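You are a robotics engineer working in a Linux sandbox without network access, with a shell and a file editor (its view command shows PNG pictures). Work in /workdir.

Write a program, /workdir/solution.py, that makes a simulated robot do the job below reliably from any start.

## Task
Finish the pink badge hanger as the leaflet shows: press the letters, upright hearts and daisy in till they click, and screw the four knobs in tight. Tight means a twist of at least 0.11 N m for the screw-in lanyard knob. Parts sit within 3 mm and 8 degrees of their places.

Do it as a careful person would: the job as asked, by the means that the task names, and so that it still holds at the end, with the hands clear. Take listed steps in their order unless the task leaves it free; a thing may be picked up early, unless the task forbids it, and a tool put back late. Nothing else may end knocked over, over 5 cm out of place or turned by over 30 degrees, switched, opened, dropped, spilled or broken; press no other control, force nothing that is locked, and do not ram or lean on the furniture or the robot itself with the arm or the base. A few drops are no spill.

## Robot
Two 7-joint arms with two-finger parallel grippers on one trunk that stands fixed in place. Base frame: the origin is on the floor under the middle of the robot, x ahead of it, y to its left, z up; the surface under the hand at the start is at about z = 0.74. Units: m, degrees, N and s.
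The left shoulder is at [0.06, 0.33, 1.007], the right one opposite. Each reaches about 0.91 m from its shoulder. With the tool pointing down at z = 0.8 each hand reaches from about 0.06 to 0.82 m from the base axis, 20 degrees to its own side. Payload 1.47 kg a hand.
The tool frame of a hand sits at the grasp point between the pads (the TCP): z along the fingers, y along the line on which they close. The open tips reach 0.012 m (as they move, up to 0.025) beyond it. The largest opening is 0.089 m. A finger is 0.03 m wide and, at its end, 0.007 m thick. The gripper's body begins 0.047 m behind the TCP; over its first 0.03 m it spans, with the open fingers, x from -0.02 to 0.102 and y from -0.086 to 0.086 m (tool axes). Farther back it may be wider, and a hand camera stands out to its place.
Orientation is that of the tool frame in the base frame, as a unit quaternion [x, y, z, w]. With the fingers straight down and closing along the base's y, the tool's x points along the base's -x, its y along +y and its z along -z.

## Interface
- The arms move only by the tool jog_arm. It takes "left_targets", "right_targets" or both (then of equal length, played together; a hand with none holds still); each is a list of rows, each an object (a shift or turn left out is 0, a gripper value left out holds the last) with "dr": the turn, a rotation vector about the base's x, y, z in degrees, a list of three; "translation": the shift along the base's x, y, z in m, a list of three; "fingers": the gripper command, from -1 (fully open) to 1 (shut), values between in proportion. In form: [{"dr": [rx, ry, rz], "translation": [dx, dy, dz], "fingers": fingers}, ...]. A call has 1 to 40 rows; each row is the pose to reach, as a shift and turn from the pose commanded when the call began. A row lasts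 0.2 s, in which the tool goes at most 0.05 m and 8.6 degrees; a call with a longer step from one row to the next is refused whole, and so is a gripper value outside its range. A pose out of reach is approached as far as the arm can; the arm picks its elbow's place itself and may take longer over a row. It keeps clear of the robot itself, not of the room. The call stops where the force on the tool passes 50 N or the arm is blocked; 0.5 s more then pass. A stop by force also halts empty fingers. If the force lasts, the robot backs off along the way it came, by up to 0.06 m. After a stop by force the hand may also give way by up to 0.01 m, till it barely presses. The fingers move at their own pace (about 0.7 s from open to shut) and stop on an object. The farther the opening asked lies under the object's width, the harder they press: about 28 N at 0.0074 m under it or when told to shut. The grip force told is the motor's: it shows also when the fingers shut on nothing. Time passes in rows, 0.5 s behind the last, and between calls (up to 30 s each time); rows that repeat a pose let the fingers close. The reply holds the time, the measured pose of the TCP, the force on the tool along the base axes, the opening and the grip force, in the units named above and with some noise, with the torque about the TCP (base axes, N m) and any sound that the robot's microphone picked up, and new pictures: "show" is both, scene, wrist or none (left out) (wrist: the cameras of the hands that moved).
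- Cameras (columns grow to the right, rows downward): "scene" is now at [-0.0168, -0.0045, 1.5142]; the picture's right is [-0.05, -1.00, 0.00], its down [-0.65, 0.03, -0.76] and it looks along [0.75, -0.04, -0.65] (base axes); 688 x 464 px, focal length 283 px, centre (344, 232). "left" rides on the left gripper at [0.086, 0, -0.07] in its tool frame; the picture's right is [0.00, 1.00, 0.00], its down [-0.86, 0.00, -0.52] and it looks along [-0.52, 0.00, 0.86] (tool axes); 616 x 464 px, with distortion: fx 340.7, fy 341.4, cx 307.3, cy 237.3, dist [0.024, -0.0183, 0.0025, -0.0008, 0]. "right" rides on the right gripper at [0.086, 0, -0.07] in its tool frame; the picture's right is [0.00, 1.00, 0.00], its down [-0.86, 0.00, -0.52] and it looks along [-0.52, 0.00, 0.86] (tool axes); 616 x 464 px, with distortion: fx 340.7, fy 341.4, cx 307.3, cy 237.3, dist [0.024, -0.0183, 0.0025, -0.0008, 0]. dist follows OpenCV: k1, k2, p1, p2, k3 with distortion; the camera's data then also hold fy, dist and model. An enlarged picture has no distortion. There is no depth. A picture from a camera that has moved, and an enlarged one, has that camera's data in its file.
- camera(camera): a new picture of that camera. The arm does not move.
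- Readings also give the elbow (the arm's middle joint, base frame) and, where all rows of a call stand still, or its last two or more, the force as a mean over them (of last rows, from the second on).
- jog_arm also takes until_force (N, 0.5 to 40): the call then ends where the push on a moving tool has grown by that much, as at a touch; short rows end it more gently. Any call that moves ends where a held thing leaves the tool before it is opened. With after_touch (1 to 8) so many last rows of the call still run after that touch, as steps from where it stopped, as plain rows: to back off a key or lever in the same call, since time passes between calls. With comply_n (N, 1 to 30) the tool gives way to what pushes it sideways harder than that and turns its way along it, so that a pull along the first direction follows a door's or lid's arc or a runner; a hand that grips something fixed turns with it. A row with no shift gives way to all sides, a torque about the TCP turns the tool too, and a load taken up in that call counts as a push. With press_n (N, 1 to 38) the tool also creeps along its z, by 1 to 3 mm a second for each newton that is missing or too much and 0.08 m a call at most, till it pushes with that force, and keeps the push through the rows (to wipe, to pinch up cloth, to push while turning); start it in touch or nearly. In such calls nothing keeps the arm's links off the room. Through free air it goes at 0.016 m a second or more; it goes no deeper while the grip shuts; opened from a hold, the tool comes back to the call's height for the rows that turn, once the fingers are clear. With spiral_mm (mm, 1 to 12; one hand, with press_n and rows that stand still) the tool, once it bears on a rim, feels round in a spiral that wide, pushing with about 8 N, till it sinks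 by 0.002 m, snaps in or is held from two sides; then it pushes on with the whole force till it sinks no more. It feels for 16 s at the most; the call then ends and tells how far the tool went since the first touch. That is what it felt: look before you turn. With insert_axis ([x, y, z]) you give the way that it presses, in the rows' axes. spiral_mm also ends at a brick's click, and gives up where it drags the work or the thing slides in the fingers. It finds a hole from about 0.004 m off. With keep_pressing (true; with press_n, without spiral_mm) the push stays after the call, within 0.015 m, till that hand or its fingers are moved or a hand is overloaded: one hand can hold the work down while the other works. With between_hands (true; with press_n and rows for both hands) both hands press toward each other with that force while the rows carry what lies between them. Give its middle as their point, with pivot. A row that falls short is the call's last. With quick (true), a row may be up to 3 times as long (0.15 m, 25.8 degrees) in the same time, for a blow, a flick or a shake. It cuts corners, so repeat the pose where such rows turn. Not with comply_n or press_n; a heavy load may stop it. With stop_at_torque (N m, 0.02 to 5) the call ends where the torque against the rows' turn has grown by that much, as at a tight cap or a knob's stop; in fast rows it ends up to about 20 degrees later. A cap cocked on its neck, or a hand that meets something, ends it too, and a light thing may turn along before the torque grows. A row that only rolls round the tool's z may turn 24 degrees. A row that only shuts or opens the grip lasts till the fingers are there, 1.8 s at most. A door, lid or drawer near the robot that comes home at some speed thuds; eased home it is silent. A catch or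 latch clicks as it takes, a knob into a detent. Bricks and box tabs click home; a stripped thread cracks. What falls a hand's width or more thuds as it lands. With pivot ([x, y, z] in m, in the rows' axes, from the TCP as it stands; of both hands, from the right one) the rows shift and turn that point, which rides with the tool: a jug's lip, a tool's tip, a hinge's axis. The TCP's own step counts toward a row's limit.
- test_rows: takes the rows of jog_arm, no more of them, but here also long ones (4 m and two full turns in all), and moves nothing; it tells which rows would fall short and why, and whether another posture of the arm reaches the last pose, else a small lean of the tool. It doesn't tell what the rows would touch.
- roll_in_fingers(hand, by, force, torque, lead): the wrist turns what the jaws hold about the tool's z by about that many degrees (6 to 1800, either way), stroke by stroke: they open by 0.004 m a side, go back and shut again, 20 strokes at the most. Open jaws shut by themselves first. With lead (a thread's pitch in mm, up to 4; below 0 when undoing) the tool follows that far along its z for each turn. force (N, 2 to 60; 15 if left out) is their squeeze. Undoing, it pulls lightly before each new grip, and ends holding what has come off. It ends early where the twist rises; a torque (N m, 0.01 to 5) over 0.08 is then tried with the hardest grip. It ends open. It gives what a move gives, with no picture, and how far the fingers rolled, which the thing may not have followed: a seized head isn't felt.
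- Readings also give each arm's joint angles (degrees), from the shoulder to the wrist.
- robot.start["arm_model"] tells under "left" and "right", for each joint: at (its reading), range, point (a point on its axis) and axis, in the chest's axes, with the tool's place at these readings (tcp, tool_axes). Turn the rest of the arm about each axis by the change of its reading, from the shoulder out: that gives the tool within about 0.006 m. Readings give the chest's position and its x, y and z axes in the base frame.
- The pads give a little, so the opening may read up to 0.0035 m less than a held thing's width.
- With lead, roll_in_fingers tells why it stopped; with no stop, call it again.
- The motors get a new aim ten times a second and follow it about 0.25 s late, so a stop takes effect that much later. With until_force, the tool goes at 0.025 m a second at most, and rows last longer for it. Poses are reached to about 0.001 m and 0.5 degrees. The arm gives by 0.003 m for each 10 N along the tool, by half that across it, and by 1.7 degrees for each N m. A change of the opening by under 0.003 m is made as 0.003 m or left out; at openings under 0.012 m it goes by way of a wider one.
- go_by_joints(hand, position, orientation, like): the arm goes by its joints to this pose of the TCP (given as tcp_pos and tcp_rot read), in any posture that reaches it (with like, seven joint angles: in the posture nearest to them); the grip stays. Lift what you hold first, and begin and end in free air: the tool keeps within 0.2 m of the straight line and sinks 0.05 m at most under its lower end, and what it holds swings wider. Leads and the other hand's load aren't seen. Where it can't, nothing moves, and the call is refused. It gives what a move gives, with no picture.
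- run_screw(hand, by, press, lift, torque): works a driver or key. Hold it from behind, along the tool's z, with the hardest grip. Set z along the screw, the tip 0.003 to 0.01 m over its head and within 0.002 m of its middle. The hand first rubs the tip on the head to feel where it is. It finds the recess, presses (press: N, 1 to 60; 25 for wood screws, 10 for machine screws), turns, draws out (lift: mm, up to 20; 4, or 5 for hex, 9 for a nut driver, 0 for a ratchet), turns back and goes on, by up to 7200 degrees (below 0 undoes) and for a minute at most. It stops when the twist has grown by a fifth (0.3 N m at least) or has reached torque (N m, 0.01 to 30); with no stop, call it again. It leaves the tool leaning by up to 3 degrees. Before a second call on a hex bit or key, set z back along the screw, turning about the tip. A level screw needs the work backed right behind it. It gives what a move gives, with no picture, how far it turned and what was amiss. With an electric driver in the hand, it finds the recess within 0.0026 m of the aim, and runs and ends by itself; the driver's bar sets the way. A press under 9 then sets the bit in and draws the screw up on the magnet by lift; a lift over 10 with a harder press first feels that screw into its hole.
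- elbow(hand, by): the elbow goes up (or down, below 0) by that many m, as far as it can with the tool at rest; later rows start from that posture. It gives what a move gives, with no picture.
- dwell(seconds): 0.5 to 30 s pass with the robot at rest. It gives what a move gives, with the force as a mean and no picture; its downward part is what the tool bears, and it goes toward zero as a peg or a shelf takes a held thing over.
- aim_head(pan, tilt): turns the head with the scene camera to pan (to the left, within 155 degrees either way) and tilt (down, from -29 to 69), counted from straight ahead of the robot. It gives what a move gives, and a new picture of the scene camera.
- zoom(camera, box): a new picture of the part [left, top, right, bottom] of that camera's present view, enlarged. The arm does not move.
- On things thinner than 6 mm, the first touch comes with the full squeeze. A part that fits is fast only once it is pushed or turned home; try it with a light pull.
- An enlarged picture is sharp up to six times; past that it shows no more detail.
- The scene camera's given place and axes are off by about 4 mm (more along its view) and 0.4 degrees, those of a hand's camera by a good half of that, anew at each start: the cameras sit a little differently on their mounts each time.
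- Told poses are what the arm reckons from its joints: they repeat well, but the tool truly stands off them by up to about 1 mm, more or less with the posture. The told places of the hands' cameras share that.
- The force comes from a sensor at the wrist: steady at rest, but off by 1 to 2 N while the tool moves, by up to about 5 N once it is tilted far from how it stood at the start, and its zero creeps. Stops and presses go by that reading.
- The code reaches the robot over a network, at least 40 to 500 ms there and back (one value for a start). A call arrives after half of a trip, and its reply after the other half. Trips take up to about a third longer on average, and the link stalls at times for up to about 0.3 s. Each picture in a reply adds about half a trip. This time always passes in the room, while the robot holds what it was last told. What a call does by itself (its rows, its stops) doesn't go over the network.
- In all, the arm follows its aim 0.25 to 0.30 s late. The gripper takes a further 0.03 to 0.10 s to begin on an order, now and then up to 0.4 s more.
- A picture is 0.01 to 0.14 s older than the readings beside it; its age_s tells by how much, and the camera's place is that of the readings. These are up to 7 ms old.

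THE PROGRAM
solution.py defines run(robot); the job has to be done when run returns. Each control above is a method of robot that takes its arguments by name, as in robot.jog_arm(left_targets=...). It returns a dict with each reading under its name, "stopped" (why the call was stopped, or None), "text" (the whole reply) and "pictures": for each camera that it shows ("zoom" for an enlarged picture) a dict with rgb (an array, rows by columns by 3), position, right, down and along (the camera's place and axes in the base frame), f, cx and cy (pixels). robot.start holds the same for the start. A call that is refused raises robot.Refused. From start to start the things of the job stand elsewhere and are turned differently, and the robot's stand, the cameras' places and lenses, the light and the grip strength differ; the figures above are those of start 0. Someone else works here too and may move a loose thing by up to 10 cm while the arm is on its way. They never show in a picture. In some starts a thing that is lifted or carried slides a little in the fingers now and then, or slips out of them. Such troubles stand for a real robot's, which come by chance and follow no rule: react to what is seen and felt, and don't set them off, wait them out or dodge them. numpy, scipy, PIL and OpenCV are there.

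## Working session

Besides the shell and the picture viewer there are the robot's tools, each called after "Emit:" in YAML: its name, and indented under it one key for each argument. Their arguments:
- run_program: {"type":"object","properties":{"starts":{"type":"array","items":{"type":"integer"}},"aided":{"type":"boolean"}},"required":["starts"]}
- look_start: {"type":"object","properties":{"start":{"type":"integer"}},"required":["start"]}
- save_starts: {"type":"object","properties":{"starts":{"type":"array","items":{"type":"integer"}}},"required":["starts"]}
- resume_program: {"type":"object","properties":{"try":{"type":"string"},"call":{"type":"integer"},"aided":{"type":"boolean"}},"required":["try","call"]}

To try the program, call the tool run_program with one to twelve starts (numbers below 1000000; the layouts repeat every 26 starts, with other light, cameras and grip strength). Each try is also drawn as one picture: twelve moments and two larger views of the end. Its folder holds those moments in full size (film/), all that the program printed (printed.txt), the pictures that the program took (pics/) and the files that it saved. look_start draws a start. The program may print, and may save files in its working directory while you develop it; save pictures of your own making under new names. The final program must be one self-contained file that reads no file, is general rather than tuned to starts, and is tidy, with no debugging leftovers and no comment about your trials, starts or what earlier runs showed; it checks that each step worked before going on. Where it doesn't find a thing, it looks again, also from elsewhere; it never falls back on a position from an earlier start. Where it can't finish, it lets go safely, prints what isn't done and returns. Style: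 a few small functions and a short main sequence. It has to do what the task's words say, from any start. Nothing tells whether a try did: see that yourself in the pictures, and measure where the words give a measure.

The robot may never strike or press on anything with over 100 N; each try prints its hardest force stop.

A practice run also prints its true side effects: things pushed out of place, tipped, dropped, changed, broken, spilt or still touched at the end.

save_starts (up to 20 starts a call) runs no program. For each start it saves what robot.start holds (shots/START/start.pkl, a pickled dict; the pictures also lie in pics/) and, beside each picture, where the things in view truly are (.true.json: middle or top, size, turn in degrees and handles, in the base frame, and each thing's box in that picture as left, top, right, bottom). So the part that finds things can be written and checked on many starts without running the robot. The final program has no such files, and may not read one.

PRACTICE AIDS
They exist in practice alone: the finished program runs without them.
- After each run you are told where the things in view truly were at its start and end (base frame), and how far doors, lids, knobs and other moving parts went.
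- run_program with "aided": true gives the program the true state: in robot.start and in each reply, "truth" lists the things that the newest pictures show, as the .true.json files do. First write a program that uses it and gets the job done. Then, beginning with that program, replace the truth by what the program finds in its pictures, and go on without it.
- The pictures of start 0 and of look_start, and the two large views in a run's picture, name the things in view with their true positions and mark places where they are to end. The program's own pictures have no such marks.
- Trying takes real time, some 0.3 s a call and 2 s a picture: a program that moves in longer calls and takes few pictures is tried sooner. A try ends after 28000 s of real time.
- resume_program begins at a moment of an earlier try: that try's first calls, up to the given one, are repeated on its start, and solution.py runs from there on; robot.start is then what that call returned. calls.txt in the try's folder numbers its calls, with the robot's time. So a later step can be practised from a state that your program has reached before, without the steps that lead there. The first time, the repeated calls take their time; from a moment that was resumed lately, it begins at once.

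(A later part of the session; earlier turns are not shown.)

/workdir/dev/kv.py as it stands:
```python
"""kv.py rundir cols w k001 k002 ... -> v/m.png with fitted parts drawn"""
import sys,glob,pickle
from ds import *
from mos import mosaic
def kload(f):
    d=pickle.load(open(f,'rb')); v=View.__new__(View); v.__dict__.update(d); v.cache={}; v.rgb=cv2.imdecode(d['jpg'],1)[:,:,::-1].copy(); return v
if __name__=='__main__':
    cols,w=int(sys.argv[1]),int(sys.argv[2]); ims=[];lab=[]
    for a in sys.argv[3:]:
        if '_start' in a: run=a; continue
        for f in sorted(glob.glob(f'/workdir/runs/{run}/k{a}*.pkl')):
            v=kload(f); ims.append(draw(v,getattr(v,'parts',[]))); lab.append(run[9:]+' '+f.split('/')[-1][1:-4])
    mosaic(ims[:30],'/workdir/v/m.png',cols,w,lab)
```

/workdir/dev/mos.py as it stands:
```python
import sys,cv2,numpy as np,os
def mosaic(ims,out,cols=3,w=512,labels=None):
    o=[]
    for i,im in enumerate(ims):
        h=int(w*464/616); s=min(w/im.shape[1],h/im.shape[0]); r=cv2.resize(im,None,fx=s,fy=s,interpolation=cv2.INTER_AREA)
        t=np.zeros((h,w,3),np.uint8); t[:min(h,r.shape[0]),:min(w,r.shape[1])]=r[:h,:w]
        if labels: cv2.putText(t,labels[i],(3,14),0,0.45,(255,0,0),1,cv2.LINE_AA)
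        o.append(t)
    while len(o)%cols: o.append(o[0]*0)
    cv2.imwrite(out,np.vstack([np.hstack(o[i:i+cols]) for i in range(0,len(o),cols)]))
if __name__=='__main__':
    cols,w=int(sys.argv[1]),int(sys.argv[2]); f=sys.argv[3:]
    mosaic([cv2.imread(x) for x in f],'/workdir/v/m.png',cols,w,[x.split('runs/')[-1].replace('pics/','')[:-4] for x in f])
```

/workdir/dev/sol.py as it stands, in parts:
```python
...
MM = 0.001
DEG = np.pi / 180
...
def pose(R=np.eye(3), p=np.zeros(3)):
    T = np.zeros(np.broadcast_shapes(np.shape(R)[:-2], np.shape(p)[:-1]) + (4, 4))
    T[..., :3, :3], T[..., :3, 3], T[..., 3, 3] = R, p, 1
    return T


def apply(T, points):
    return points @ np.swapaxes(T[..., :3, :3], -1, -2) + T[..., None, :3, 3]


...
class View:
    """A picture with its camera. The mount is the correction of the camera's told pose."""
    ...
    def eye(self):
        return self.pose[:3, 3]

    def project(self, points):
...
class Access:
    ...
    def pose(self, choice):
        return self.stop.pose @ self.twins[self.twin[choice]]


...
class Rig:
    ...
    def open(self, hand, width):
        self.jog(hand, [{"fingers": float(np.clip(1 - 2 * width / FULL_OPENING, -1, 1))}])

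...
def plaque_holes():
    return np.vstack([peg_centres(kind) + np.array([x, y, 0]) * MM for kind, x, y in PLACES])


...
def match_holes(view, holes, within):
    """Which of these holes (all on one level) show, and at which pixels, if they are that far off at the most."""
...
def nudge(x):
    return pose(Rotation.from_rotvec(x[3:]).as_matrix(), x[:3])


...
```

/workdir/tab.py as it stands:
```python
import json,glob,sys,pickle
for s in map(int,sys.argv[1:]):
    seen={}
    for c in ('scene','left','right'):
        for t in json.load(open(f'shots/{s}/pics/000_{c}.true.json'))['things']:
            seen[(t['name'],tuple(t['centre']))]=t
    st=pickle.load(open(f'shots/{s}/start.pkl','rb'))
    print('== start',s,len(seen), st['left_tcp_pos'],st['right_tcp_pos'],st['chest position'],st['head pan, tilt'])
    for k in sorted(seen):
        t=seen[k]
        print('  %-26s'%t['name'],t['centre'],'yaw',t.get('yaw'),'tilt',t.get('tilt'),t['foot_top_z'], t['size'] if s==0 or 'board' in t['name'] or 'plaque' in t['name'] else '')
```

```bash
cd /workdir; sed -n '/^#31 /,/^#46 /p' runs/010_start0/trace.txt | cut -c1-700; echo ......; sed -n '/^#60 /,/^#65 /p;/^#77 /,/^#79 /p;/^#86 /,/^#91 /p;/^#110 /,/^#114 /p;/^#133 /,$p' runs/010_start0/trace.txt | cut -c1-900
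```

```text
#31 jog_arm right {} t=90.7 p [585.   53.8 802.8] F [0.5, -0.2, -0.2] M [0.04, 0.08, -0.01] w 0.0513 stop None
      KEY right joints allow a turn about the tool's z of [250.0, -140.0]
#32 jog_arm right {'until_force': 3} t=93.1 p [585.3  53.9 800.5] F [0.2, -0.2, 0.6] M [0.0, 0.07, -0.01] w 0.0513 stop stopped in row 8 (right hand): the force on the tool changed by as much as was asked; the commanded pose now lies on the row's line, as far along as t
      KEY right joints allow a turn about the tool's z of [250.0, -140.0]
      KEY stopped in row 8 (right hand) the force on the tool changed by as much as was asked; the commanded pose now lies on the row's line, as far along as the tool got
#33 jog_arm right {'press_n': 9, 'spiral_mm': 3, 'insert_axis': [0, 0, -1]} t=98.3 p [584.   50.5 792.8] F [0.4, 0.0, 0.8] M [-0.02, 0.06, -0.03] w 0.0513 stop stopped in row 2 (right hand): it sank and bears again, or is held from two sides; the commanded pose is now the measured one
      KEY left_mean force [0.12, 0.31, -0.07]
      KEY right_mean force [-1.2, -1.06, 6.45]
      KEY right joints allow a turn about the tool's z of [250.0, -140.0]
      KEY the right tool went since the first touch [-0.0017, -0.0034, -0.0078]
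      KEY stopped in row 2 (right hand) it sank and bears again, or is held from two sides; the commanded pose is now the measured one
#34 jog_arm right {} t=99.3 p [584.   50.5 792.6] F [0.4, 0.0, -0.1] M [0.0, 0.07, -0.02] w 0.0585 stop None
      KEY left_mean force [0.13, 0.25, -0.07]
      KEY right_mean force [0.37, -0.06, 0.23]
      KEY right joints allow a turn about the tool's z of [250.0, -140.0]
#35 jog_arm right {} t=101.0 p [583.7  50.3 824.2] F [0.4, 0.0, -0.6] M [-0.01, 0.07, -0.02] w 0.0585 stop None
      KEY right joints allow a turn about the tool's z of [250.0, -140.0]
#36 jog_arm right {} t=102.1 p [584.   50.4 854.9] F [0.2, 0.0, -0.2] M [0.01, 0.04, -0.01] w 0.0585 stop None
      KEY right joints allow a turn about the tool's z of [250.0, -140.0]
#37 go_by_joints right {} t=104.6 p [577.7  51.  858.6] F [0.2, 0.0, -0.4] M [0.0, 0.04, -0.01] w 0.0585 stop None
#38 jog_arm right {} t=105.7 p [577.2  50.9 828.2] F [0.2, 0.0, 0.0] M [0.0, 0.04, -0.01] w 0.0585 stop None
      KEY right joints allow a turn about the tool's z of [160.0, -230.0]
#39 jog_arm right {} t=107.0 p [577.1  50.4 828.9] F [-0.1, 0.2, -0.1] M [-0.02, 0.01, 0.0] w 0.0153 stop None
      KEY left_mean force [0.13, 0.42, 0.07]
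      KEY right_mean force [0.11, 0.06, -0.01]
      KEY right joints allow a turn about the tool's z of [160.0, -230.0]
#40 jog_arm right {'until_force': 3} t=110.2 p [578.1  51.5 807.8] F [0.2, -0.1, -0.1] M [0.0, 0.04, -0.03] w 0.0153 stop stopped in row 13 (right hand): the force on the tool changed by as much as was asked; the commanded pose now lies on the row's line, as far along as 
      KEY right joints allow a turn about the tool's z of [160.0, -230.0]
      KEY stopped in row 13 (right hand) the force on the tool changed by as much as was asked; the commanded pose now lies on the row's line, as far along as the tool got
#41 jog_arm right {'press_n': 15} t=113.3 p [578.9  52.5 807.6] F [-5.3, -3.9, 15.3] M [-0.2, 0.24, -0.02] w 0.0156 stop None
      KEY left_mean force [0.1, 0.41, 0.08]
      KEY right_mean force [-4.93, -3.65, 13.86]
      KEY right joints allow a turn about the tool's z of [160.0, -230.0]
#42 jog_arm right {'press_n': 22} t=116.3 p [579.   52.7 807.5] F [-8.4, -6.2, 21.5] M [-0.28, 0.33, -0.03] w 0.0159 stop None
      KEY left_mean force [0.1, 0.42, 0.1]
      KEY right_mean force [-8.31, -6.16, 21.36]
      KEY right joints allow a turn about the tool's z of [160.0, -230.0]
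#43 jog_arm right {'press_n': 29} t=119.4 p [579.3  53.  806.4] F [-11.3, -7.1, 28.8] M [-0.41, 0.47, -0.14] w 0.0159 stop None
      KEY left_mean force [0.12, 0.42, 0.1]
      KEY right_mean force [-11.2, -7.26, 28.12]
      KEY right joints allow a turn about the tool's z of [160.0, -230.0]
      KEY heard snap
#44 jog_arm right {'press_n': 37} t=122.5 p [579.9  56.  806.4] F [-12.6, -6.6, 37.0] M [-0.52, 0.63, -0.21] w 0.0159 stop None
      KEY left_mean force [0.14, 0.41, 0.1]
      KEY right_mean force [-12.87, -7.51, 36.02]
      KEY right joints allow a turn about the tool's z of [160.0, -230.0]
#45 jog_arm right {} t=123.5 p [577.8  50.8 814.5] F [0.2, -0.1, -0.3] M [0.01, 0.04, -0.02] w 0.0153 stop None
      KEY right joints allow a turn about the tool's z of [160.0, -230.0]
#46 go_by_joints right {} t=126.9 p [ 329.8 -384.9 1000.2] F [0.5, 0.1, -0.2] M [-0.03, 0.07, -0.02] w 0.0153 stop None
......
#60 jog_arm left {'until_force': 3} t=155.0 p [586.6 -49.7 807.7] F [-0.1, 0.2, 0.9] M [-0.02, 0.01, 0.0] w 0.0324 stop stopped in row 13 (left hand): the force on the tool changed by as much as was asked; the commanded pose now lies on the row's line, as far along as t
      KEY left joints allow a turn about the tool's z of [140.0, -250.0]
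      KEY stopped in row 13 (left hand) the force on the tool changed by as much as was asked; the commanded pose now lies on the row's line, as far along as the tool got
#61 jog_arm left {'press_n': 15} t=158.2 p [587.3 -49.9 807.4] F [-4.2, 3.9, 15.4] M [0.1, 0.36, -0.06] w 0.0336 stop None
      KEY left_mean force [-4.18, 3.74, 13.9]
      KEY right_mean force [0.11, 0.12, 0.02]
      KEY left joints allow a turn about the tool's z of [140.0, -250.0]
#62 jog_arm left {'press_n': 22} t=161.2 p [589.7 -50.4 806.4] F [-3.6, 5.2, 22.3] M [0.12, 0.41, -0.25] w 0.0315 stop None
      KEY left_mean force [-4.13, 5.03, 20.82]
      KEY right_mean force [0.04, 0.22, -0.11]
      KEY left joints allow a turn about the tool's z of [140.0, -250.0]
      KEY heard snap
#63 jog_arm left {'press_n': 29} t=164.2 p [590.4 -50.5 806.6] F [-6.1, 7.0, 28.5] M [0.23, 0.57, -0.15] w 0.0324 stop None
      KEY left_mean force [-5.84, 7.3, 28.5]
      KEY right_mean force [0.0, 0.21, -0.18]
      KEY left joints allow a turn about the tool's z of [140.0, -250.0]
#64 jog_arm left {'press_n': 37} t=167.3 p [591.1 -50.5 806.3] F [-7.7, 9.7, 36.6] M [0.24, 0.81, -0.25] w 0.0327 stop None
      KEY left_mean force [-8.05, 9.71, 36.13]
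      KEY right_mean force [-0.05, 0.2, -0.16]
      KEY left joints allow a turn about the tool's z of [140.0, -250.0]
#65 jog_arm left {} t=168.9 p [586.5 -49.7 813.9] F [0.2, 0.3, 0.3] M [-0.05, 0.03, 0.0] w 0.0339 stop None
#77 jog_arm right {'until_force': 3} t=194.4 p [ 579.7 -199.8  803.8] F [0.6, 1.5, 0.2] M [-0.11, 0.15, -0.2] w 0.0288 stop stopped in row 9 (right hand): the force on the tool changed by as much as was asked; the commanded pose now lies on the row's line, as far along as t
      KEY right joints allow a turn about the tool's z of [290.0, -300.0]
      KEY stopped in row 9 (right hand) the force on the tool changed by as much as was asked; the commanded pose now lies on the row's line, as far along as the tool got
#78 jog_arm right {'press_n': 9, 'spiral_mm': 3, 'insert_axis': [0, 0, -1]} t=211.8 p [ 579.6 -199.9  797. ] F [2.8, -1.6, 8.1] M [-0.19, -0.06, -0.23] w 0.0288 stop None
      KEY left_mean force [0.11, 0.24, 0.17]
      KEY right_mean force [0.06, 1.12, 7.58]
      KEY right joints allow a turn about the tool's z of [290.0, -300.0]
      KEY the right tool went since the first touch [0.0001, -0.0003, -0.0018]
#79 jog_arm right {} t=213.3 p [ 579.5 -200.   797. ] F [0.8, 1.5, -0.2] M [-0.09, 0.07, -0.2] w 0.0357 stop None
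#86 jog_arm right {'until_force': 3} t=225.4 p [ 587.7 -198.1  806.9] F [-0.3, 0.1, 0.4] M [-0.04, -0.01, -0.02] w 0.0 stop stopped in row 13 (right hand): the force on the tool changed by as much as was asked; the commanded pose now lies on the row's line, as far along as 
      KEY right joints allow a turn about the tool's z of [240.0, -180.0]
      KEY stopped in row 13 (right hand) the force on the tool changed by as much as was asked; the commanded pose now lies on the row's line, as far along as the tool got
#87 jog_arm right {'press_n': 15} t=228.4 p [ 588.2 -198.2  806.4] F [-6.3, -1.9, 15.3] M [-0.13, 0.22, -0.02] w 0.0 stop None
      KEY left_mean force [-0.03, 0.21, 0.16]
      KEY right_mean force [-6.55, -1.81, 14.24]
      KEY right joints allow a turn about the tool's z of [240.0, -180.0]
#88 jog_arm right {'press_n': 22} t=231.5 p [ 588.1 -198.   805.6] F [-11.2, -2.8, 21.8] M [-0.16, 0.35, -0.11] w 0.0 stop None
      KEY left_mean force [-0.03, 0.21, 0.19]
      KEY right_mean force [-10.25, -2.71, 21.34]
      KEY right joints allow a turn about the tool's z of [240.0, -180.0]
      KEY heard snap
#89 jog_arm right {'press_n': 29} t=234.5 p [ 588.2 -197.6  805.6] F [-14.1, -4.0, 30.1] M [-0.18, 0.46, -0.11] w 0.0 stop None
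      KEY left_mean force [0.01, 0.22, 0.2]
      KEY right_mean force [-13.45, -3.74, 28.5]
      KEY right joints allow a turn about the tool's z of [240.0, -180.0]
#90 jog_arm right {'press_n': 37} t=237.6 p [ 588.2 -197.5  805.5] F [-17.7, -4.7, 37.1] M [-0.23, 0.58, -0.11] w 0.0 stop None
      KEY left_mean force [0.01, 0.21, 0.22]
      KEY right_mean force [-17.41, -4.8, 36.52]
      KEY right joints allow a turn about the tool's z of [240.0, -180.0]
#91 jog_arm right {} t=238.6 p [ 587.1 -197.9  819.6] F [0.0, -0.1, -0.5] M [0.02, 0.01, -0.02] w 0.0 stop None
#110 jog_arm left {'until_force': 3} t=273.4 p [522.6 -25.2 808.1] F [-0.3, 0.3, 0.9] M [-0.03, 0.0, 0.0] w 0.0 stop stopped in row 13 (left hand): the force on the tool changed by as much as was asked; the commanded pose now lies on the row's line, as far along as t
      KEY left joints allow a turn about the tool's z of [240.0, -170.0]
      KEY stopped in row 13 (left hand) the force on the tool changed by as much as was asked; the commanded pose now lies on the row's line, as far along as the tool got
#111 jog_arm left {'press_n': 15} t=276.4 p [523.  -25.7 807.7] F [-4.8, 4.5, 14.9] M [0.12, 0.21, -0.01] w 0.0 stop None
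      KEY left_mean force [-4.54, 4.43, 13.72]
      KEY right_mean force [0.02, -0.04, -0.28]
      KEY left joints allow a turn about the tool's z of [240.0, -170.0]
#112 jog_arm left {'press_n': 22} t=279.5 p [522.9 -25.9 806.3] F [-8.1, 6.4, 22.1] M [0.14, 0.31, -0.06] w 0.0 stop None
      KEY left_mean force [-7.92, 6.41, 21.51]
      KEY right_mean force [0.02, -0.05, -0.31]
      KEY left joints allow a turn about the tool's z of [240.0, -170.0]
      KEY heard snap
#113 jog_arm left {'press_n': 29} t=282.5 p [523.  -26.4 806.2] F [-10.5, 8.7, 28.2] M [0.13, 0.43, -0.07] w 0.0 stop None
      KEY left_mean force [-10.77, 8.61, 28.22]
      KEY right_mean force [0.0, -0.02, -0.35]
      KEY left joints allow a turn about the tool's z of [240.0, -170.0]
#114 jog_arm left {'press_n': 37} t=285.6 p [523.6 -27.4 806.2] F [-13.9, 10.3, 36.1] M [0.21, 0.52, -0.04] w 0.0 stop None
#133 jog_arm right {} t=333.9 p [522.4 -90.9 829.1] F [0.3, 0.0, -0.1] M [0.0, 0.04, -0.02] w 0.0249 stop None
      KEY right joints allow a turn about the tool's z of [30.0, -360.0]
#134 jog_arm right {'until_force': 3} t=336.4 p [522.2 -90.4 822.6] F [-0.1, 0.8, -0.7] M [-0.03, 0.01, 0.01] w 0.0249 stop stopped in row 9 (right hand): the force on the tool changed by as much as was asked; the commanded pose now lies on the row's line, as far along as t
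      KEY right joints allow a turn about the tool's z of [30.0, -360.0]
      KEY stopped in row 9 (right hand) the force on the tool changed by as much as was asked; the commanded pose now lies on the row's line, as far along as the tool got
#135 jog_arm right {'press_n': 5} t=338.2 p [522.2 -90.4 822.6] F [-2.1, 0.9, 4.7] M [-0.03, 0.08, -0.03] w 0.0249 stop None
      KEY left_mean force [0.01, 0.29, 0.22]
      KEY right_mean force [-2.24, 0.84, 4.74]
      KEY right joints allow a turn about the tool's z of [30.0, -360.0]
#136 roll_in_fingers right {'by': 360, 'lead': 1.25, 'torque': 0.13} t=364.9 p [520.8 -90.9 821.1] F [0.4, 0.3, -0.3] M [-0.05, 0.06, -0.01] w 0.0372 stop None
      KEY left_mean force [0.11, 0.41, 0.3]
      KEY right_mean force [0.27, 0.31, -0.37]
      KEY fingers rolled 360.0
      KEY strokes 3
#137 roll_in_fingers right {'by': 360, 'lead': 1.25, 'torque': 0.13} t=392.4 p [520.9 -90.1 820.6] F [0.3, 0.0, -0.6] M [-0.01, 0.07, -0.01] w 0.036 stop None
      KEY left_mean force [0.23, 0.47, 0.27]
      KEY right_mean force [0.22, 0.16, -0.5]
      KEY fingers rolled 360.0
      KEY strokes 3
#138 roll_in_fingers right {'by': 360, 'lead': 1.25, 'torque': 0.13} t=419.6 p [521.7 -90.5 819.6] F [0.3, 0.1, -0.6] M [-0.02, 0.06, -0.01] w 0.036 stop None
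      KEY left_mean force [0.24, 0.54, 0.17]
      KEY right_mean force [0.25, 0.15, -0.55]
      KEY fingers rolled 360.0
      KEY strokes 3
#139 roll_in_fingers right {'by': 360, 'lead': 1.25, 'torque': 0.13} t=446.8 p [521.3 -91.2 818.9] F [0.3, 0.4, -0.6] M [-0.06, 0.05, -0.01] w 0.036 stop None
      KEY left_mean force [0.12, 0.3, 0.28]
      KEY right_mean force [0.19, 0.24, -0.58]
      KEY fingers rolled 360.0
      KEY strokes 3
#140 roll_in_fingers right {'by': 360, 'lead': 1.25, 'torque': 0.13} t=474.5 p [522.7 -90.4 818.1] F [0.3, -0.2, -0.7] M [0.02, 0.05, -0.02] w 0.036 stop None
      KEY left_mean force [0.15, 0.26, 0.28]
      KEY right_mean force [0.31, -0.13, -0.74]
      KEY fingers rolled 360.0
      KEY strokes 3
#141 roll_in_fingers right {'by': 360, 'lead': 1.25, 'torque': 0.13} t=508.8 p [520.9 -90.3 817.3] F [0.1, -0.1, -0.5] M [0.01, 0.01, -0.04] w 0.0363 stop the twist at the wrist rose to the torque asked for
      KEY left_mean force [0.17, 0.4, 0.22]
      KEY right_mean force [0.13, -0.15, -0.49]
      KEY fingers rolled 315.0
      KEY strokes 4
#142 roll_in_fingers right {'by': 360, 'lead': 1.25, 'torque': 0.13} t=520.5 p [521.  -90.4 817.2] F [0.3, -0.3, -0.6] M [0.03, 0.06, -0.02] w 0.0372 stop the twist at the wrist rose to the torque asked for
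      KEY left_mean force [0.19, 0.38, 0.24]
      KEY right_mean force [0.47, -0.24, -0.62]
      KEY fingers rolled 1.0
      KEY strokes 2
#143 roll_in_fingers right {'by': 360, 'lead': 1.25, 'torque': 0.13} t=532.0 p [521.1 -90.6 817.2] F [0.2, 0.1, -0.5] M [-0.01, 0.03, -0.03] w 0.036 stop the twist at the wrist rose to the torque asked for
      KEY left_mean force [0.19, 0.41, 0.21]
      KEY right_mean force [0.34, -0.03, -0.5]
      KEY fingers rolled 0.0
      KEY strokes 2
#144 roll_in_fingers right {'by': 360, 'lead': 1.25, 'torque': 0.13} t=543.8 p [521.3 -90.7 817.1] F [0.0, 0.1, -0.6] M [-0.03, 0.01, -0.03] w 0.036 stop the twist at the wrist rose to the torque asked for
      KEY left_mean force [0.17, 0.47, 0.32]
      KEY right_mean force [0.03, 0.05, -0.63]
      KEY fingers rolled 1.0
      KEY strokes 2
#145 jog_arm right {} t=545.1 p [521.3 -90.7 817.2] F [0.1, 0.1, -0.6] M [-0.03, 0.02, -0.04] w 0.0432 stop None
      KEY left_mean force [0.17, 0.46, 0.32]
      KEY right_mean force [0.02, 0.09, -0.63]
      KEY right joints allow a turn about the tool's z of [130.0, -290.0]
#146 jog_arm right {} t=547.7 p [521.2 -90.  857.2] F [0.0, 0.0, -0.6] M [0.0, 0.02, -0.04] w 0.0432 stop None
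      KEY right joints allow a turn about the tool's z of [100.0, -290.0]
```

```bash
cd /workdir; sed -n '/^#33 /,$p' runs/010_start25/trace.txt | cut -c1-700; cat runs/010_start25/printed.txt; cat runs/010_start0/printed.txt; cd dev; python kv.py 3 500 ../runs/010_start25 010 029 030 031 032 033
```

```text
#33 jog_arm right {} t=90.5 p [567.9 -47.6 806.4] F [0.7, -0.1, 0.0] M [0.01, 0.09, 0.01] w 0.0496 stop None
      KEY right joints allow a turn about the tool's z of [360.0, -60.0]
#34 jog_arm right {'until_force': 3} t=94.5 p [568.  -47.8 796.2] F [0.5, -0.1, 0.9] M [0.02, 0.1, 0.0] w 0.0496 stop stopped in row 16 (right hand): the force on the tool changed by as much as was asked; the commanded pose now lies on the row's line, as far along as 
      KEY right joints allow a turn about the tool's z of [360.0, -70.0]
      KEY stopped in row 16 (right hand) the force on the tool changed by as much as was asked; the commanded pose now lies on the row's line, as far along as the tool got
#35 jog_arm right {} t=95.5 p [567.8 -47.8 796.1] F [0.5, 0.2, 0.0] M [-0.02, 0.07, -0.01] w 0.0564 stop None
      KEY left_mean force [-0.22, -0.41, -0.03]
      KEY right_mean force [0.54, -0.02, 0.19]
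      KEY right joints allow a turn about the tool's z of [360.0, -70.0]
#36 jog_arm right {} t=96.9 p [567.5 -46.8 825.7] F [0.4, 0.0, -0.2] M [-0.01, 0.05, -0.01] w 0.0564 stop None
      KEY right joints allow a turn about the tool's z of [360.0, -60.0]
#37 jog_arm right {} t=97.9 p [567.7 -47.6 855.4] F [0.6, 0.1, 0.0] M [-0.02, 0.08, -0.01] w 0.056 stop None
      KEY right joints allow a turn about the tool's z of [360.0, -50.0]
#38 go_by_joints right {} t=99.2 p [579.6 -49.2 855.2] F [0.5, 0.0, -0.2] M [-0.01, 0.1, 0.0] w 0.0564 stop None
#39 jog_arm right {} t=100.2 p [579.5 -49.5 825.2] F [0.6, 0.1, 0.5] M [-0.03, 0.1, 0.01] w 0.0564 stop None
      KEY right joints allow a turn about the tool's z of [360.0, -50.0]
#40 jog_arm right {} t=101.4 p [579.5 -49.5 825.1] F [0.7, 0.0, -0.1] M [0.0, 0.1, 0.01] w 0.016 stop None
      KEY left_mean force [-0.37, -0.39, -0.02]
      KEY right_mean force [0.63, 0.12, 0.03]
      KEY right joints allow a turn about the tool's z of [360.0, -50.0]
#41 jog_arm right {'until_force': 3} t=104.1 p [580.2 -48.9 808.5] F [0.5, 0.0, 1.0] M [-0.01, 0.08, 0.0] w 0.016 stop stopped in row 11 (right hand): the force on the tool changed by as much as was asked; the commanded pose now lies on the row's line, as far along as 
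      KEY right joints allow a turn about the tool's z of [360.0, -50.0]
      KEY stopped in row 11 (right hand) the force on the tool changed by as much as was asked; the commanded pose now lies on the row's line, as far along as the tool got
#42 jog_arm right {'press_n': 15} t=107.1 p [581.6 -47.1 808. ] F [-3.3, -0.9, 15.0] M [-0.14, 0.28, -0.01] w 0.0153 stop None
      KEY left_mean force [-0.4, -0.34, -0.03]
      KEY right_mean force [-4.01, -1.67, 13.55]
      KEY right joints allow a turn about the tool's z of [360.0, -50.0]
#43 jog_arm right {'press_n': 22} t=110.1 p [581.6 -46.7 807. ] F [-5.8, -1.9, 21.4] M [-0.21, 0.42, -0.03] w 0.0155 stop None
      KEY left_mean force [-0.4, -0.33, -0.01]
      KEY right_mean force [-5.86, -1.93, 21.23]
      KEY right joints allow a turn about the tool's z of [360.0, -50.0]
      KEY heard snap
#44 jog_arm right {'press_n': 29} t=113.1 p [581.6 -46.3 807. ] F [-9.4, -3.8, 29.3] M [-0.32, 0.53, -0.14] w 0.0155 stop None
      KEY left_mean force [-0.4, -0.33, -0.04]
      KEY right_mean force [-9.16, -3.54, 28.54]
      KEY right joints allow a turn about the tool's z of [360.0, -50.0]
#45 jog_arm right {'press_n': 37} t=114.4 p [583.7 -46.3 807.2] F [-0.5, -0.7, 2.4] M [-0.04, 0.12, 0.01] w 0.0153 stop stopped in row 4 (right hand): the force on the tool passed its limit at 50 N (the readings are from after the stop); the commanded pose is now the me
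      KEY left_mean force [-0.41, -0.37, -0.01]
      KEY right_mean force [-11.96, -5.15, 33.5]
      KEY right joints allow a turn about the tool's z of [360.0, -50.0]
      KEY stops so far 1, the hardest at 50 N
      KEY stopped in row 4 (right hand) the force on the tool passed its limit at 50 N (the readings are from after the stop); the commanded pose is now the measured one
#46 jog_arm right {} t=115.4 p [583.3 -46.  841.5] F [0.5, 0.2, -0.1] M [-0.02, 0.08, 0.0] w 0.0155 stop None
      KEY right joints allow a turn about the tool's z of [360.0, -30.0]
      KEY stops so far 1, the hardest at 50 N
#47 go_by_joints right {} t=119.5 p [527.8 166.2 820.5] F [0.5, 0.0, 0.1] M [0.0, 0.08, 0.01] w 0.0155 stop None
      KEY stops so far 1, the hardest at 50 N
#48 jog_arm right {} t=120.7 p [527.7 166.3 820.7] F [0.5, 0.3, 0.0] M [-0.05, 0.08, 0.0] w 0.0536 stop None
      KEY left_mean force [-0.27, -0.37, -0.02]
      KEY right_mean force [0.63, 0.23, 0.08]
      KEY right joints allow a turn about the tool's z of [200.0, -180.0]
      KEY stops so far 1, the hardest at 50 N
cpu 16.56495937
cpu 21.145610256
```

View /workdir/v/m.png

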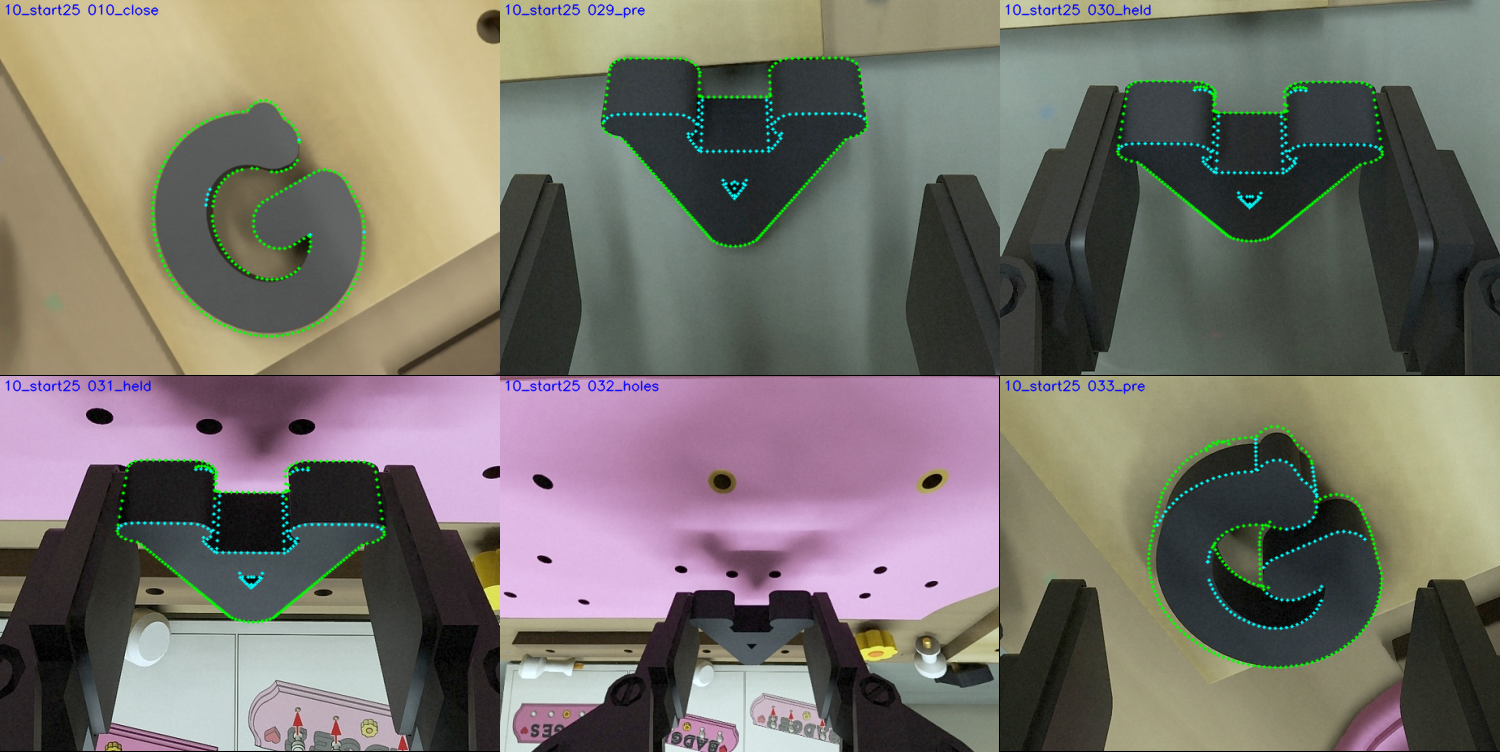

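```bash
cd /workdir
ls runs/010_start25/pics | head -30; cat runs/010_start25/pics/00[2-3]*.json | head -c 1500; python tab.py 25; cat dev/ba1.py; cat dev/ds.py
```

```text
000_left.json
000_left.png
000_right.json
000_right.png
000_scene.json
000_scene.png
004_right.json
004_right.png
007_right.json
007_right.png
009_right.json
009_right.png
013_left.json
013_left.png
015_left.json
015_left.png
017_left.json
017_left.png
020_zoom.json
020_zoom.png
021_zoom.json
021_zoom.png
022_zoom.json
022_zoom.png
024_left.json
024_left.png
025_zoom.json
025_zoom.png
028_left.json
028_left.png
== start 25 15 [0.4286, 0.1742, 0.997] [0.4306, -0.1715, 1.0379] [-0.0, -0.0001, 1.007] [-12.3, 52.0]
  badge hanger work board    [0.602, -0.125, 0.75] yaw -90.0 tilt 0 [0.74, 0.761] [0.8, 0.32, 0.021]
  drilled pink plaque        [0.557, -0.125, 0.759] yaw -90.0 tilt 0 [0.749, 0.768] [0.449, 0.154, 0.019]
  pegged letter a            [0.701, -0.542, 0.753] yaw 174.0 tilt 25 [0.731, 0.775] 
  pegged letter b            [0.768, 0.176, 0.753] yaw 98.0 tilt 25 [0.729, 0.777] 
  pegged letter d            [0.755, -0.407, 0.751] yaw 173.0 tilt 0 [0.74, 0.762] 
  pegged letter e            [0.441, 0.196, 0.754] yaw -115.0 tilt 24 [0.731, 0.777] 
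  pegged letter g            [0.527, 0.162, 0.763] yaw 0.0 tilt 0 [0.752, 0.774] 
  pegged letter s            [0.548, -0.565, 0.751] yaw 66.0 tilt 180 [0.74, 0.762] 
  screw-in lanyard knob      [0.367, -0.41, 0.751] yaw -146.0 tilt 83 [0.731, 0.771] 
  screw-in lanyard knob      [0.706, 0.109, 0.76] yaw -93.0 tilt 83 [0.742, 0.777] 
  screw-in lanyard knob      [0.743, -0.25, 0.76] yaw 143.0 tilt 83 [0.739, 0.781] 
  screw-in lanyard knob      [0.765, -0.115, 0.755] yaw 34.0 tilt 65 [0.731, 0.78] 
  wooden daisy               [0.678, 0.049, 0.76] yaw 61.0 tilt 0 [0.749, 0.772] 
  wooden heart               [0.481, -0.488, 0.759] yaw 157.0 tilt 32 [0.74, 0.779] 
  wooden heart               [0.747, 0.257, 0.759] yaw 112.0 tilt 40 [0.742, 0.776] 
from vis import *
import pickle
H0=np.array([(28.5,172),(16.5,140.3),(40.5,140.3),(20.5,87.5),(20.5,65.2),(16.5,39.4),(40.5,39.4),(8.5,-25.5),(48.5,-25.5),(16.5,-64.5),(40.5,-64.5),(8.5,-127.4),(48.5,-127.4),(28.5,-172),(-35.5,140),(-35.5,65),(-35.5,0),(-35.5,-65),(-35.5,-140)])/1000
def rz2(a): return np.array([[np.cos(a),-np.sin(a)],[np.sin(a),np.cos(a)]])
out={};allres=[]
for s in (0,5,8,10,11,13,20,22,25,14,3,1):
    pics=[pickle.load(open(f,'rb')) for f in sorted(glob.glob(f'/workdir/runs/007_start{s}/*.pkl')) if 'cal' in f or 'survey' in f or 'headzoom' in f]
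    c=[t for p in pics for t in p['truth'] or [] if 'plaque' in t['name']][0]['centre'][1]
    for h in ('right','left'):
        V=[View(p) for p in pics if p['cam']==h]; obs=[]
        for v in V:
            D=dots(v); P=v.onz(D[:,:2],0.768)[:,:2]-[0.557,c]; dd=P[:,None]-H0[None]; d=np.linalg.norm(dd,axis=-1)
            m=d.min(0)<0.009
            if m.sum()<3: obs.append((m&False,np.zeros((0,2)))); continue
            sh=np.median(dd[d.argmin(0),np.arange(19)][m],0); d=np.linalg.norm(dd-sh,axis=-1); m=d.min(0)<0.003
            obs.append((m,D[d.argmin(0)[m],:2]))
        def holes(x): return np.c_[H0@rz2(x[9]).T+x[6:8],np.full(19,x[8])]
        def res(x):
            return np.concatenate([(v.fix(x[:6]).proj(holes(x)[m])-uv).ravel() for v,(m,uv) in zip(V,obs)]+[x[:3]/0.003*0.5,x[3:6]/0.004*0.5])
        r=least_squares(res,np.r_[np.zeros(6),0.557,c,0.768,0],x_scale=0.001,loss='soft_l1',f_scale=0.3); x=r.x
        print(s,h,[int(m.sum()) for m,_ in obs],'fix',(x[:3]*1000).round(1),np.degrees(x[3:6]).round(2),'plaque',((x[6:9]-[0.557,c,0.768])*1000).round(2),np.degrees(x[9]).round(2),'rms %.2f'%res(x).std())
        out[s,h]=x
        for v,(m,uv) in zip(V,obs):
            if m.sum()>12:
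                e=np.full((19,2),np.nan); e[m]=(v.onz(uv,x[8])-holes(x)[m])[:,:2]; allres.append(e-np.nanmean(e,0))
print(((H0+np.nanmedian(allres,0))*1000).round(2).tolist())
pickle.dump(out,open('cal007.pickle','wb'))
import pickle,glob,time,sys
from sol import *
np.set_printoptions(precision=3,suppress=True,linewidth=170)
CAL=pickle.load(open('/workdir/dev/cal007.pickle','rb'))
S007=(0,5,8,10,11,13,20,22,25,14,3,1)
def mount_of(x): return pose(Rotation.from_rotvec(x[3:6]).as_matrix(),x[:3])
def kind_of(name):
    k=name.split()[-1]; return k.upper() if len(k)==1 else k
def dataset(starts=S007):
    for s in starts:
        parts=pickle.load(open(f'/workdir/runs/007_start{s}/parts.pickle','rb'))
        for i,t in enumerate(parts):
            D=[pickle.load(open(f,'rb')) for f in sorted(glob.glob(f'/workdir/runs/007_start{s}/*part{i:02d}*.pkl'))]
            yield s,i,t,[View(d,mount_of(CAL[s,d['cam']])) for d in D]
def bbox_centre(shape,T): return apply(T,((shape.points.min(0)+shape.points.max(0))/2)[None])[0]
def tilt(T): return np.degrees(np.arccos(np.clip(T[2,2],-1,1)))
def draw(view,items,crop=None):
    im=np.ascontiguousarray((255*(view.rgb/255.)**0.7).astype(np.uint8)[:,:,::-1])
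    for kind,T in items:
        e=Edges(shape_of(kind),T,view)
        for p,o in zip(view.project(apply(T,e.shape.points[e.i])),e.outer): cv2.circle(im,tuple(np.int32(p*8)),12 if view.scale(T[:3,3])>2500 else 4,(0,255,0) if o else (255,255,0),-1,cv2.LINE_AA,3)
    return imcat: 'runs/010_start25/pics/00[2-3]*.json': No such file or directory
```

```bash
cd /workdir/dev; cat > cal2.py <<'E'
from ds import *
import json
def load(f):
    d=json.load(open(f[:-4]+'.json')); d['rgb']=cv2.imread(f)[:,:,::-1].copy(); return d
print(json.load(open('../runs/010_start25/pics/013_left.json')))
def fit(views,board,free_f,zfix):
    holes=plaque_holes(); matches=[match_holes(v,apply(board,holes),12*MM) for v in views]
    f0=[v.f.copy() for v in views]
    def mis(x):
        T,e=board@nudge(np.r_[x[6:9],0,0,x[9]]),[]
        for v,(s,p),f in zip(views,matches,f0):
            v.pose=v.told@nudge(x[:6]); v.f=f*(1+x[10]); e.append((v.project(apply(T,holes[s]))-p).ravel())
        return np.concatenate(e+[x[:3]/(6*MM),x[3:6]/0.008,x[6:10]/[.02,.02,1e-5 if zfix else .02,.02],[x[10]/(0.02 if free_f else 1e-6)]])
    r=least_squares(mis,np.zeros(11),x_scale=MM,loss='soft_l1',f_scale=.3); x=r.x
    print('  f',free_f,'z',zfix,[len(m[0]) for m in matches],'mount',x[:3]/MM,x[3:6]/DEG,'board',x[6:9]/MM,'%.2f'%(x[9]/DEG),'df %.2f%%'%(x[10]*100),'rms %.2f'%r.fun.std())
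    for v,f in zip(views,f0): v.f=f; v.pose=v.told
for run,c in(('010_start25',-.125),('010_start0',-.025),('009_start25',-.125)):
  for h in('right','left'):
    fs=sorted(glob.glob(f'../runs/{run}/pics/*_{h}.png'))[1:4]; print(run,h,[f[-13:] for f in fs])
    views=[View(load(f)) for f in fs]
    print([ (v.eye.round(3).tolist(),v.pose[:3,2].round(2).tolist()) for v in views])
    for ff,z in((0,0),(1,0),(0,1),(1,1)): fit(views,pose(p=[.557,c,.768]),ff,z)
E
python cal2.py
```

```text
{'position': [0.4546, -0.0159, 1.0263], 'right': [-0.8397, 0.4031, -0.3638], 'down': [0.3811, 0.9148, 0.1339], 'along': [0.3868, -0.0262, -0.9218], 'f': 340.7, 'cx': 307.3, 'cy': 237.3, 'fy': 341.4, 'dist': [0.024, -0.0183, 0.0025, -0.0008, 0], 'model': 'radial', 'age_s': 0.092}
010_start25 right ['004_right.png', '007_right.png', '009_right.png']
[([0.407, -0.107, 1.0], [0.56, -0.07, -0.83]), ([0.582, -0.282, 1.0], [-0.07, 0.56, -0.83]), ([0.641, -0.126, 1.038], [-0.28, -0.0, -0.96])]
  f 0 z 0 [18, 18, 19] mount [-1.089  0.093  4.343] [-0.147 -0.076 -0.19 ] board [ 1.636 -0.296 -3.583] 0.06 df -0.00% rms 0.23
  f 1 z 0 [18, 18, 19] mount [-1.13   0.363  5.364] [-0.118 -0.063 -0.188] board [ 1.574 -0.319 -3.266] 0.06 df -0.49% rms 0.23
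  f 0 z 1 [18, 18, 19] mount [-1.39   0.96   1.167] [-0.301  0.016 -0.139] board [ 0.87  -0.754 -0.   ] 0.02 df -0.00% rms 0.34
  f 1 z 1 [18, 18, 19] mount [-1.412  1.768  5.337] [-0.131  0.028 -0.158] board [ 0.894 -0.697 -0.   ] 0.04 df -1.57% rms 0.30
010_start25 left ['/013_left.png', '/015_left.png', '/017_left.png']
[([0.455, -0.016, 1.026], [0.39, -0.03, -0.92]), ([0.563, 0.044, 1.04], [0.0, -0.24, -0.97]), ([0.671, -0.015, 1.026], [-0.39, -0.03, -0.92])]
  f 0 z 0 [10, 16, 15] mount [ 1.267 -3.514  9.091] [ 0.004  0.674 -0.16 ] board [-0.953 -2.951 -3.287] 0.15 df 0.00% rms 0.55
  f 1 z 0 [10, 16, 15] mount [ 1.139 -3.196  4.758] [ 0.116  0.69  -0.206] board [-0.869 -3.202 -3.549] 0.20 df 1.69% rms 0.54
  f 0 z 1 [10, 16, 15] mount [1.504 0.975 5.949] [ 0.353  0.56  -0.401] board [-0.108 -0.143 -0.   ] 0.41 df -0.00% rms 0.69
  f 1 z 1 [10, 16, 15] mount [1.544 0.875 6.553] [ 0.331  0.555 -0.378] board [-0.166 -0.137 -0.   ] 0.38 df -0.23% rms 0.69
010_start0 right ['003_right.png', '006_right.png', '008_right.png']
[([0.428, -0.023, 1.008], [0.52, -0.0, -0.86]), ([0.591, -0.179, 1.0], [-0.06, 0.56, -0.82]), ([0.65, -0.023, 1.038], [-0.27, 0.0, -0.96])]
  f 0 z 0 [16, 16, 19] mount [-1.619 -3.328  3.274] [0.142 0.093 0.031] board [ 0.259 -0.44  -0.202] -0.00 df 0.00% rms 0.11
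  f 1 z 0 [16, 16, 19] mount [-1.599 -3.484  2.71 ] [0.125 0.089 0.027] board [ 0.284 -0.442 -0.395] 0.00 df 0.28% rms 0.11
  f 0 z 1 [16, 16, 19] mount [-1.669 -3.246  3.105] [0.14  0.101 0.027] board [ 0.231 -0.454 -0.   ] 0.00 df 0.00% rms 0.11
  f 1 z 1 [16, 16, 19] mount [-1.681 -3.281  2.784] [0.132 0.103 0.024] board [ 0.231 -0.46  -0.   ] 0.01 df 0.13% rms 0.11
010_start0 left ['/012_left.png', '/014_left.png', '/016_left.png']
[([0.43, 0.081, 1.01], [0.51, -0.01, -0.86]), ([0.59, 0.234, 1.0], [-0.06, -0.56, -0.83]), ([0.65, 0.078, 1.037], [-0.28, 0.0, -0.96])]
  f 0 z 0 [14, 19, 18] mount [-2.949 -1.62   0.91 ] [0.04  0.294 0.212] board [-0.311  0.882  0.363] -0.01 df -0.00% rms 0.14
  f 1 z 0 [14, 19, 18] mount [-2.882 -1.476  1.44 ] [0.068 0.282 0.2  ] board [-0.286  0.875  0.384] -0.00 df -0.21% rms 0.14
  f 0 z 1 [14, 19, 18] mount [-3.169 -1.659  1.211] [0.066 0.308 0.19 ] board [-0.233  1.006  0.   ] 0.02 df -0.00% rms 0.15
  f 1 z 1 [14, 19, 18] mount [-3.154 -1.613  1.386] [0.075 0.305 0.186] board [-0.224  1.007  0.   ] 0.02 df -0.07% rms 0.15
009_start25 right ['004_right.png', '007_right.png', '009_right.png']
[([0.407, -0.107, 1.0], [0.56, -0.07, -0.83]), ([0.582, -0.282, 1.0], [-0.07, 0.56, -0.83]), ([0.641, -0.126, 1.038], [-0.28, -0.0, -0.96])]
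  f 0 z 0 [18, 18, 19] mount [-1.089  0.093  4.343] [-0.147 -0.076 -0.19 ] board [ 1.636 -0.296 -3.583] 0.06 df -0.00% rms 0.23
  f 1 z 0 [18, 18, 19] mount [-1.13   0.363  5.364] [-0.118 -0.063 -0.188] board [ 1.574 -0.319 -3.266] 0.06 df -0.49% rms 0.23
  f 0 z 1 [18, 18, 19] mount [-1.39   0.96   1.167] [-0.301  0.016 -0.139] board [ 0.87  -0.754 -0.   ] 0.02 df -0.00% rms 0.34
  f 1 z 1 [18, 18, 19] mount [-1.412  1.768  5.337] [-0.131  0.028 -0.158] board [ 0.894 -0.697 -0.   ] 0.04 df -1.57% rms 0.30
009_start25 left ['/013_left.png', '/015_left.png', '/017_left.png']
[([0.456, -0.016, 1.027], [0.38, -0.02, -0.92]), ([0.564, 0.044, 1.04], [-0.0, -0.24, -0.97]), ([0.671, -0.016, 1.026], [-0.39, -0.03, -0.92])]
  f 0 z 0 [12, 15, 15] mount [ 3.475 -1.157  7.183] [ 0.036  0.275 -0.113] board [-1.313 -0.869 -1.459] 0.05 df 0.00% rms 0.30
  f 1 z 0 [12, 15, 15] mount [ 3.434 -1.048  3.981] [ 0.092  0.279 -0.132] board [-1.267 -1.044 -1.654] 0.07 df 1.24% rms 0.29
  f 0 z 1 [12, 15, 15] mount [3.305 0.757 5.947] [ 0.172  0.297 -0.116] board [-1.237  0.395 -0.   ] 0.05 df -0.00% rms 0.36
  f 1 z 1 [12, 15, 15] mount [3.32  0.722 6.244] [ 0.165  0.295 -0.113] board [-1.246  0.396 -0.   ] 0.04 df -0.11% rms 0.36
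```

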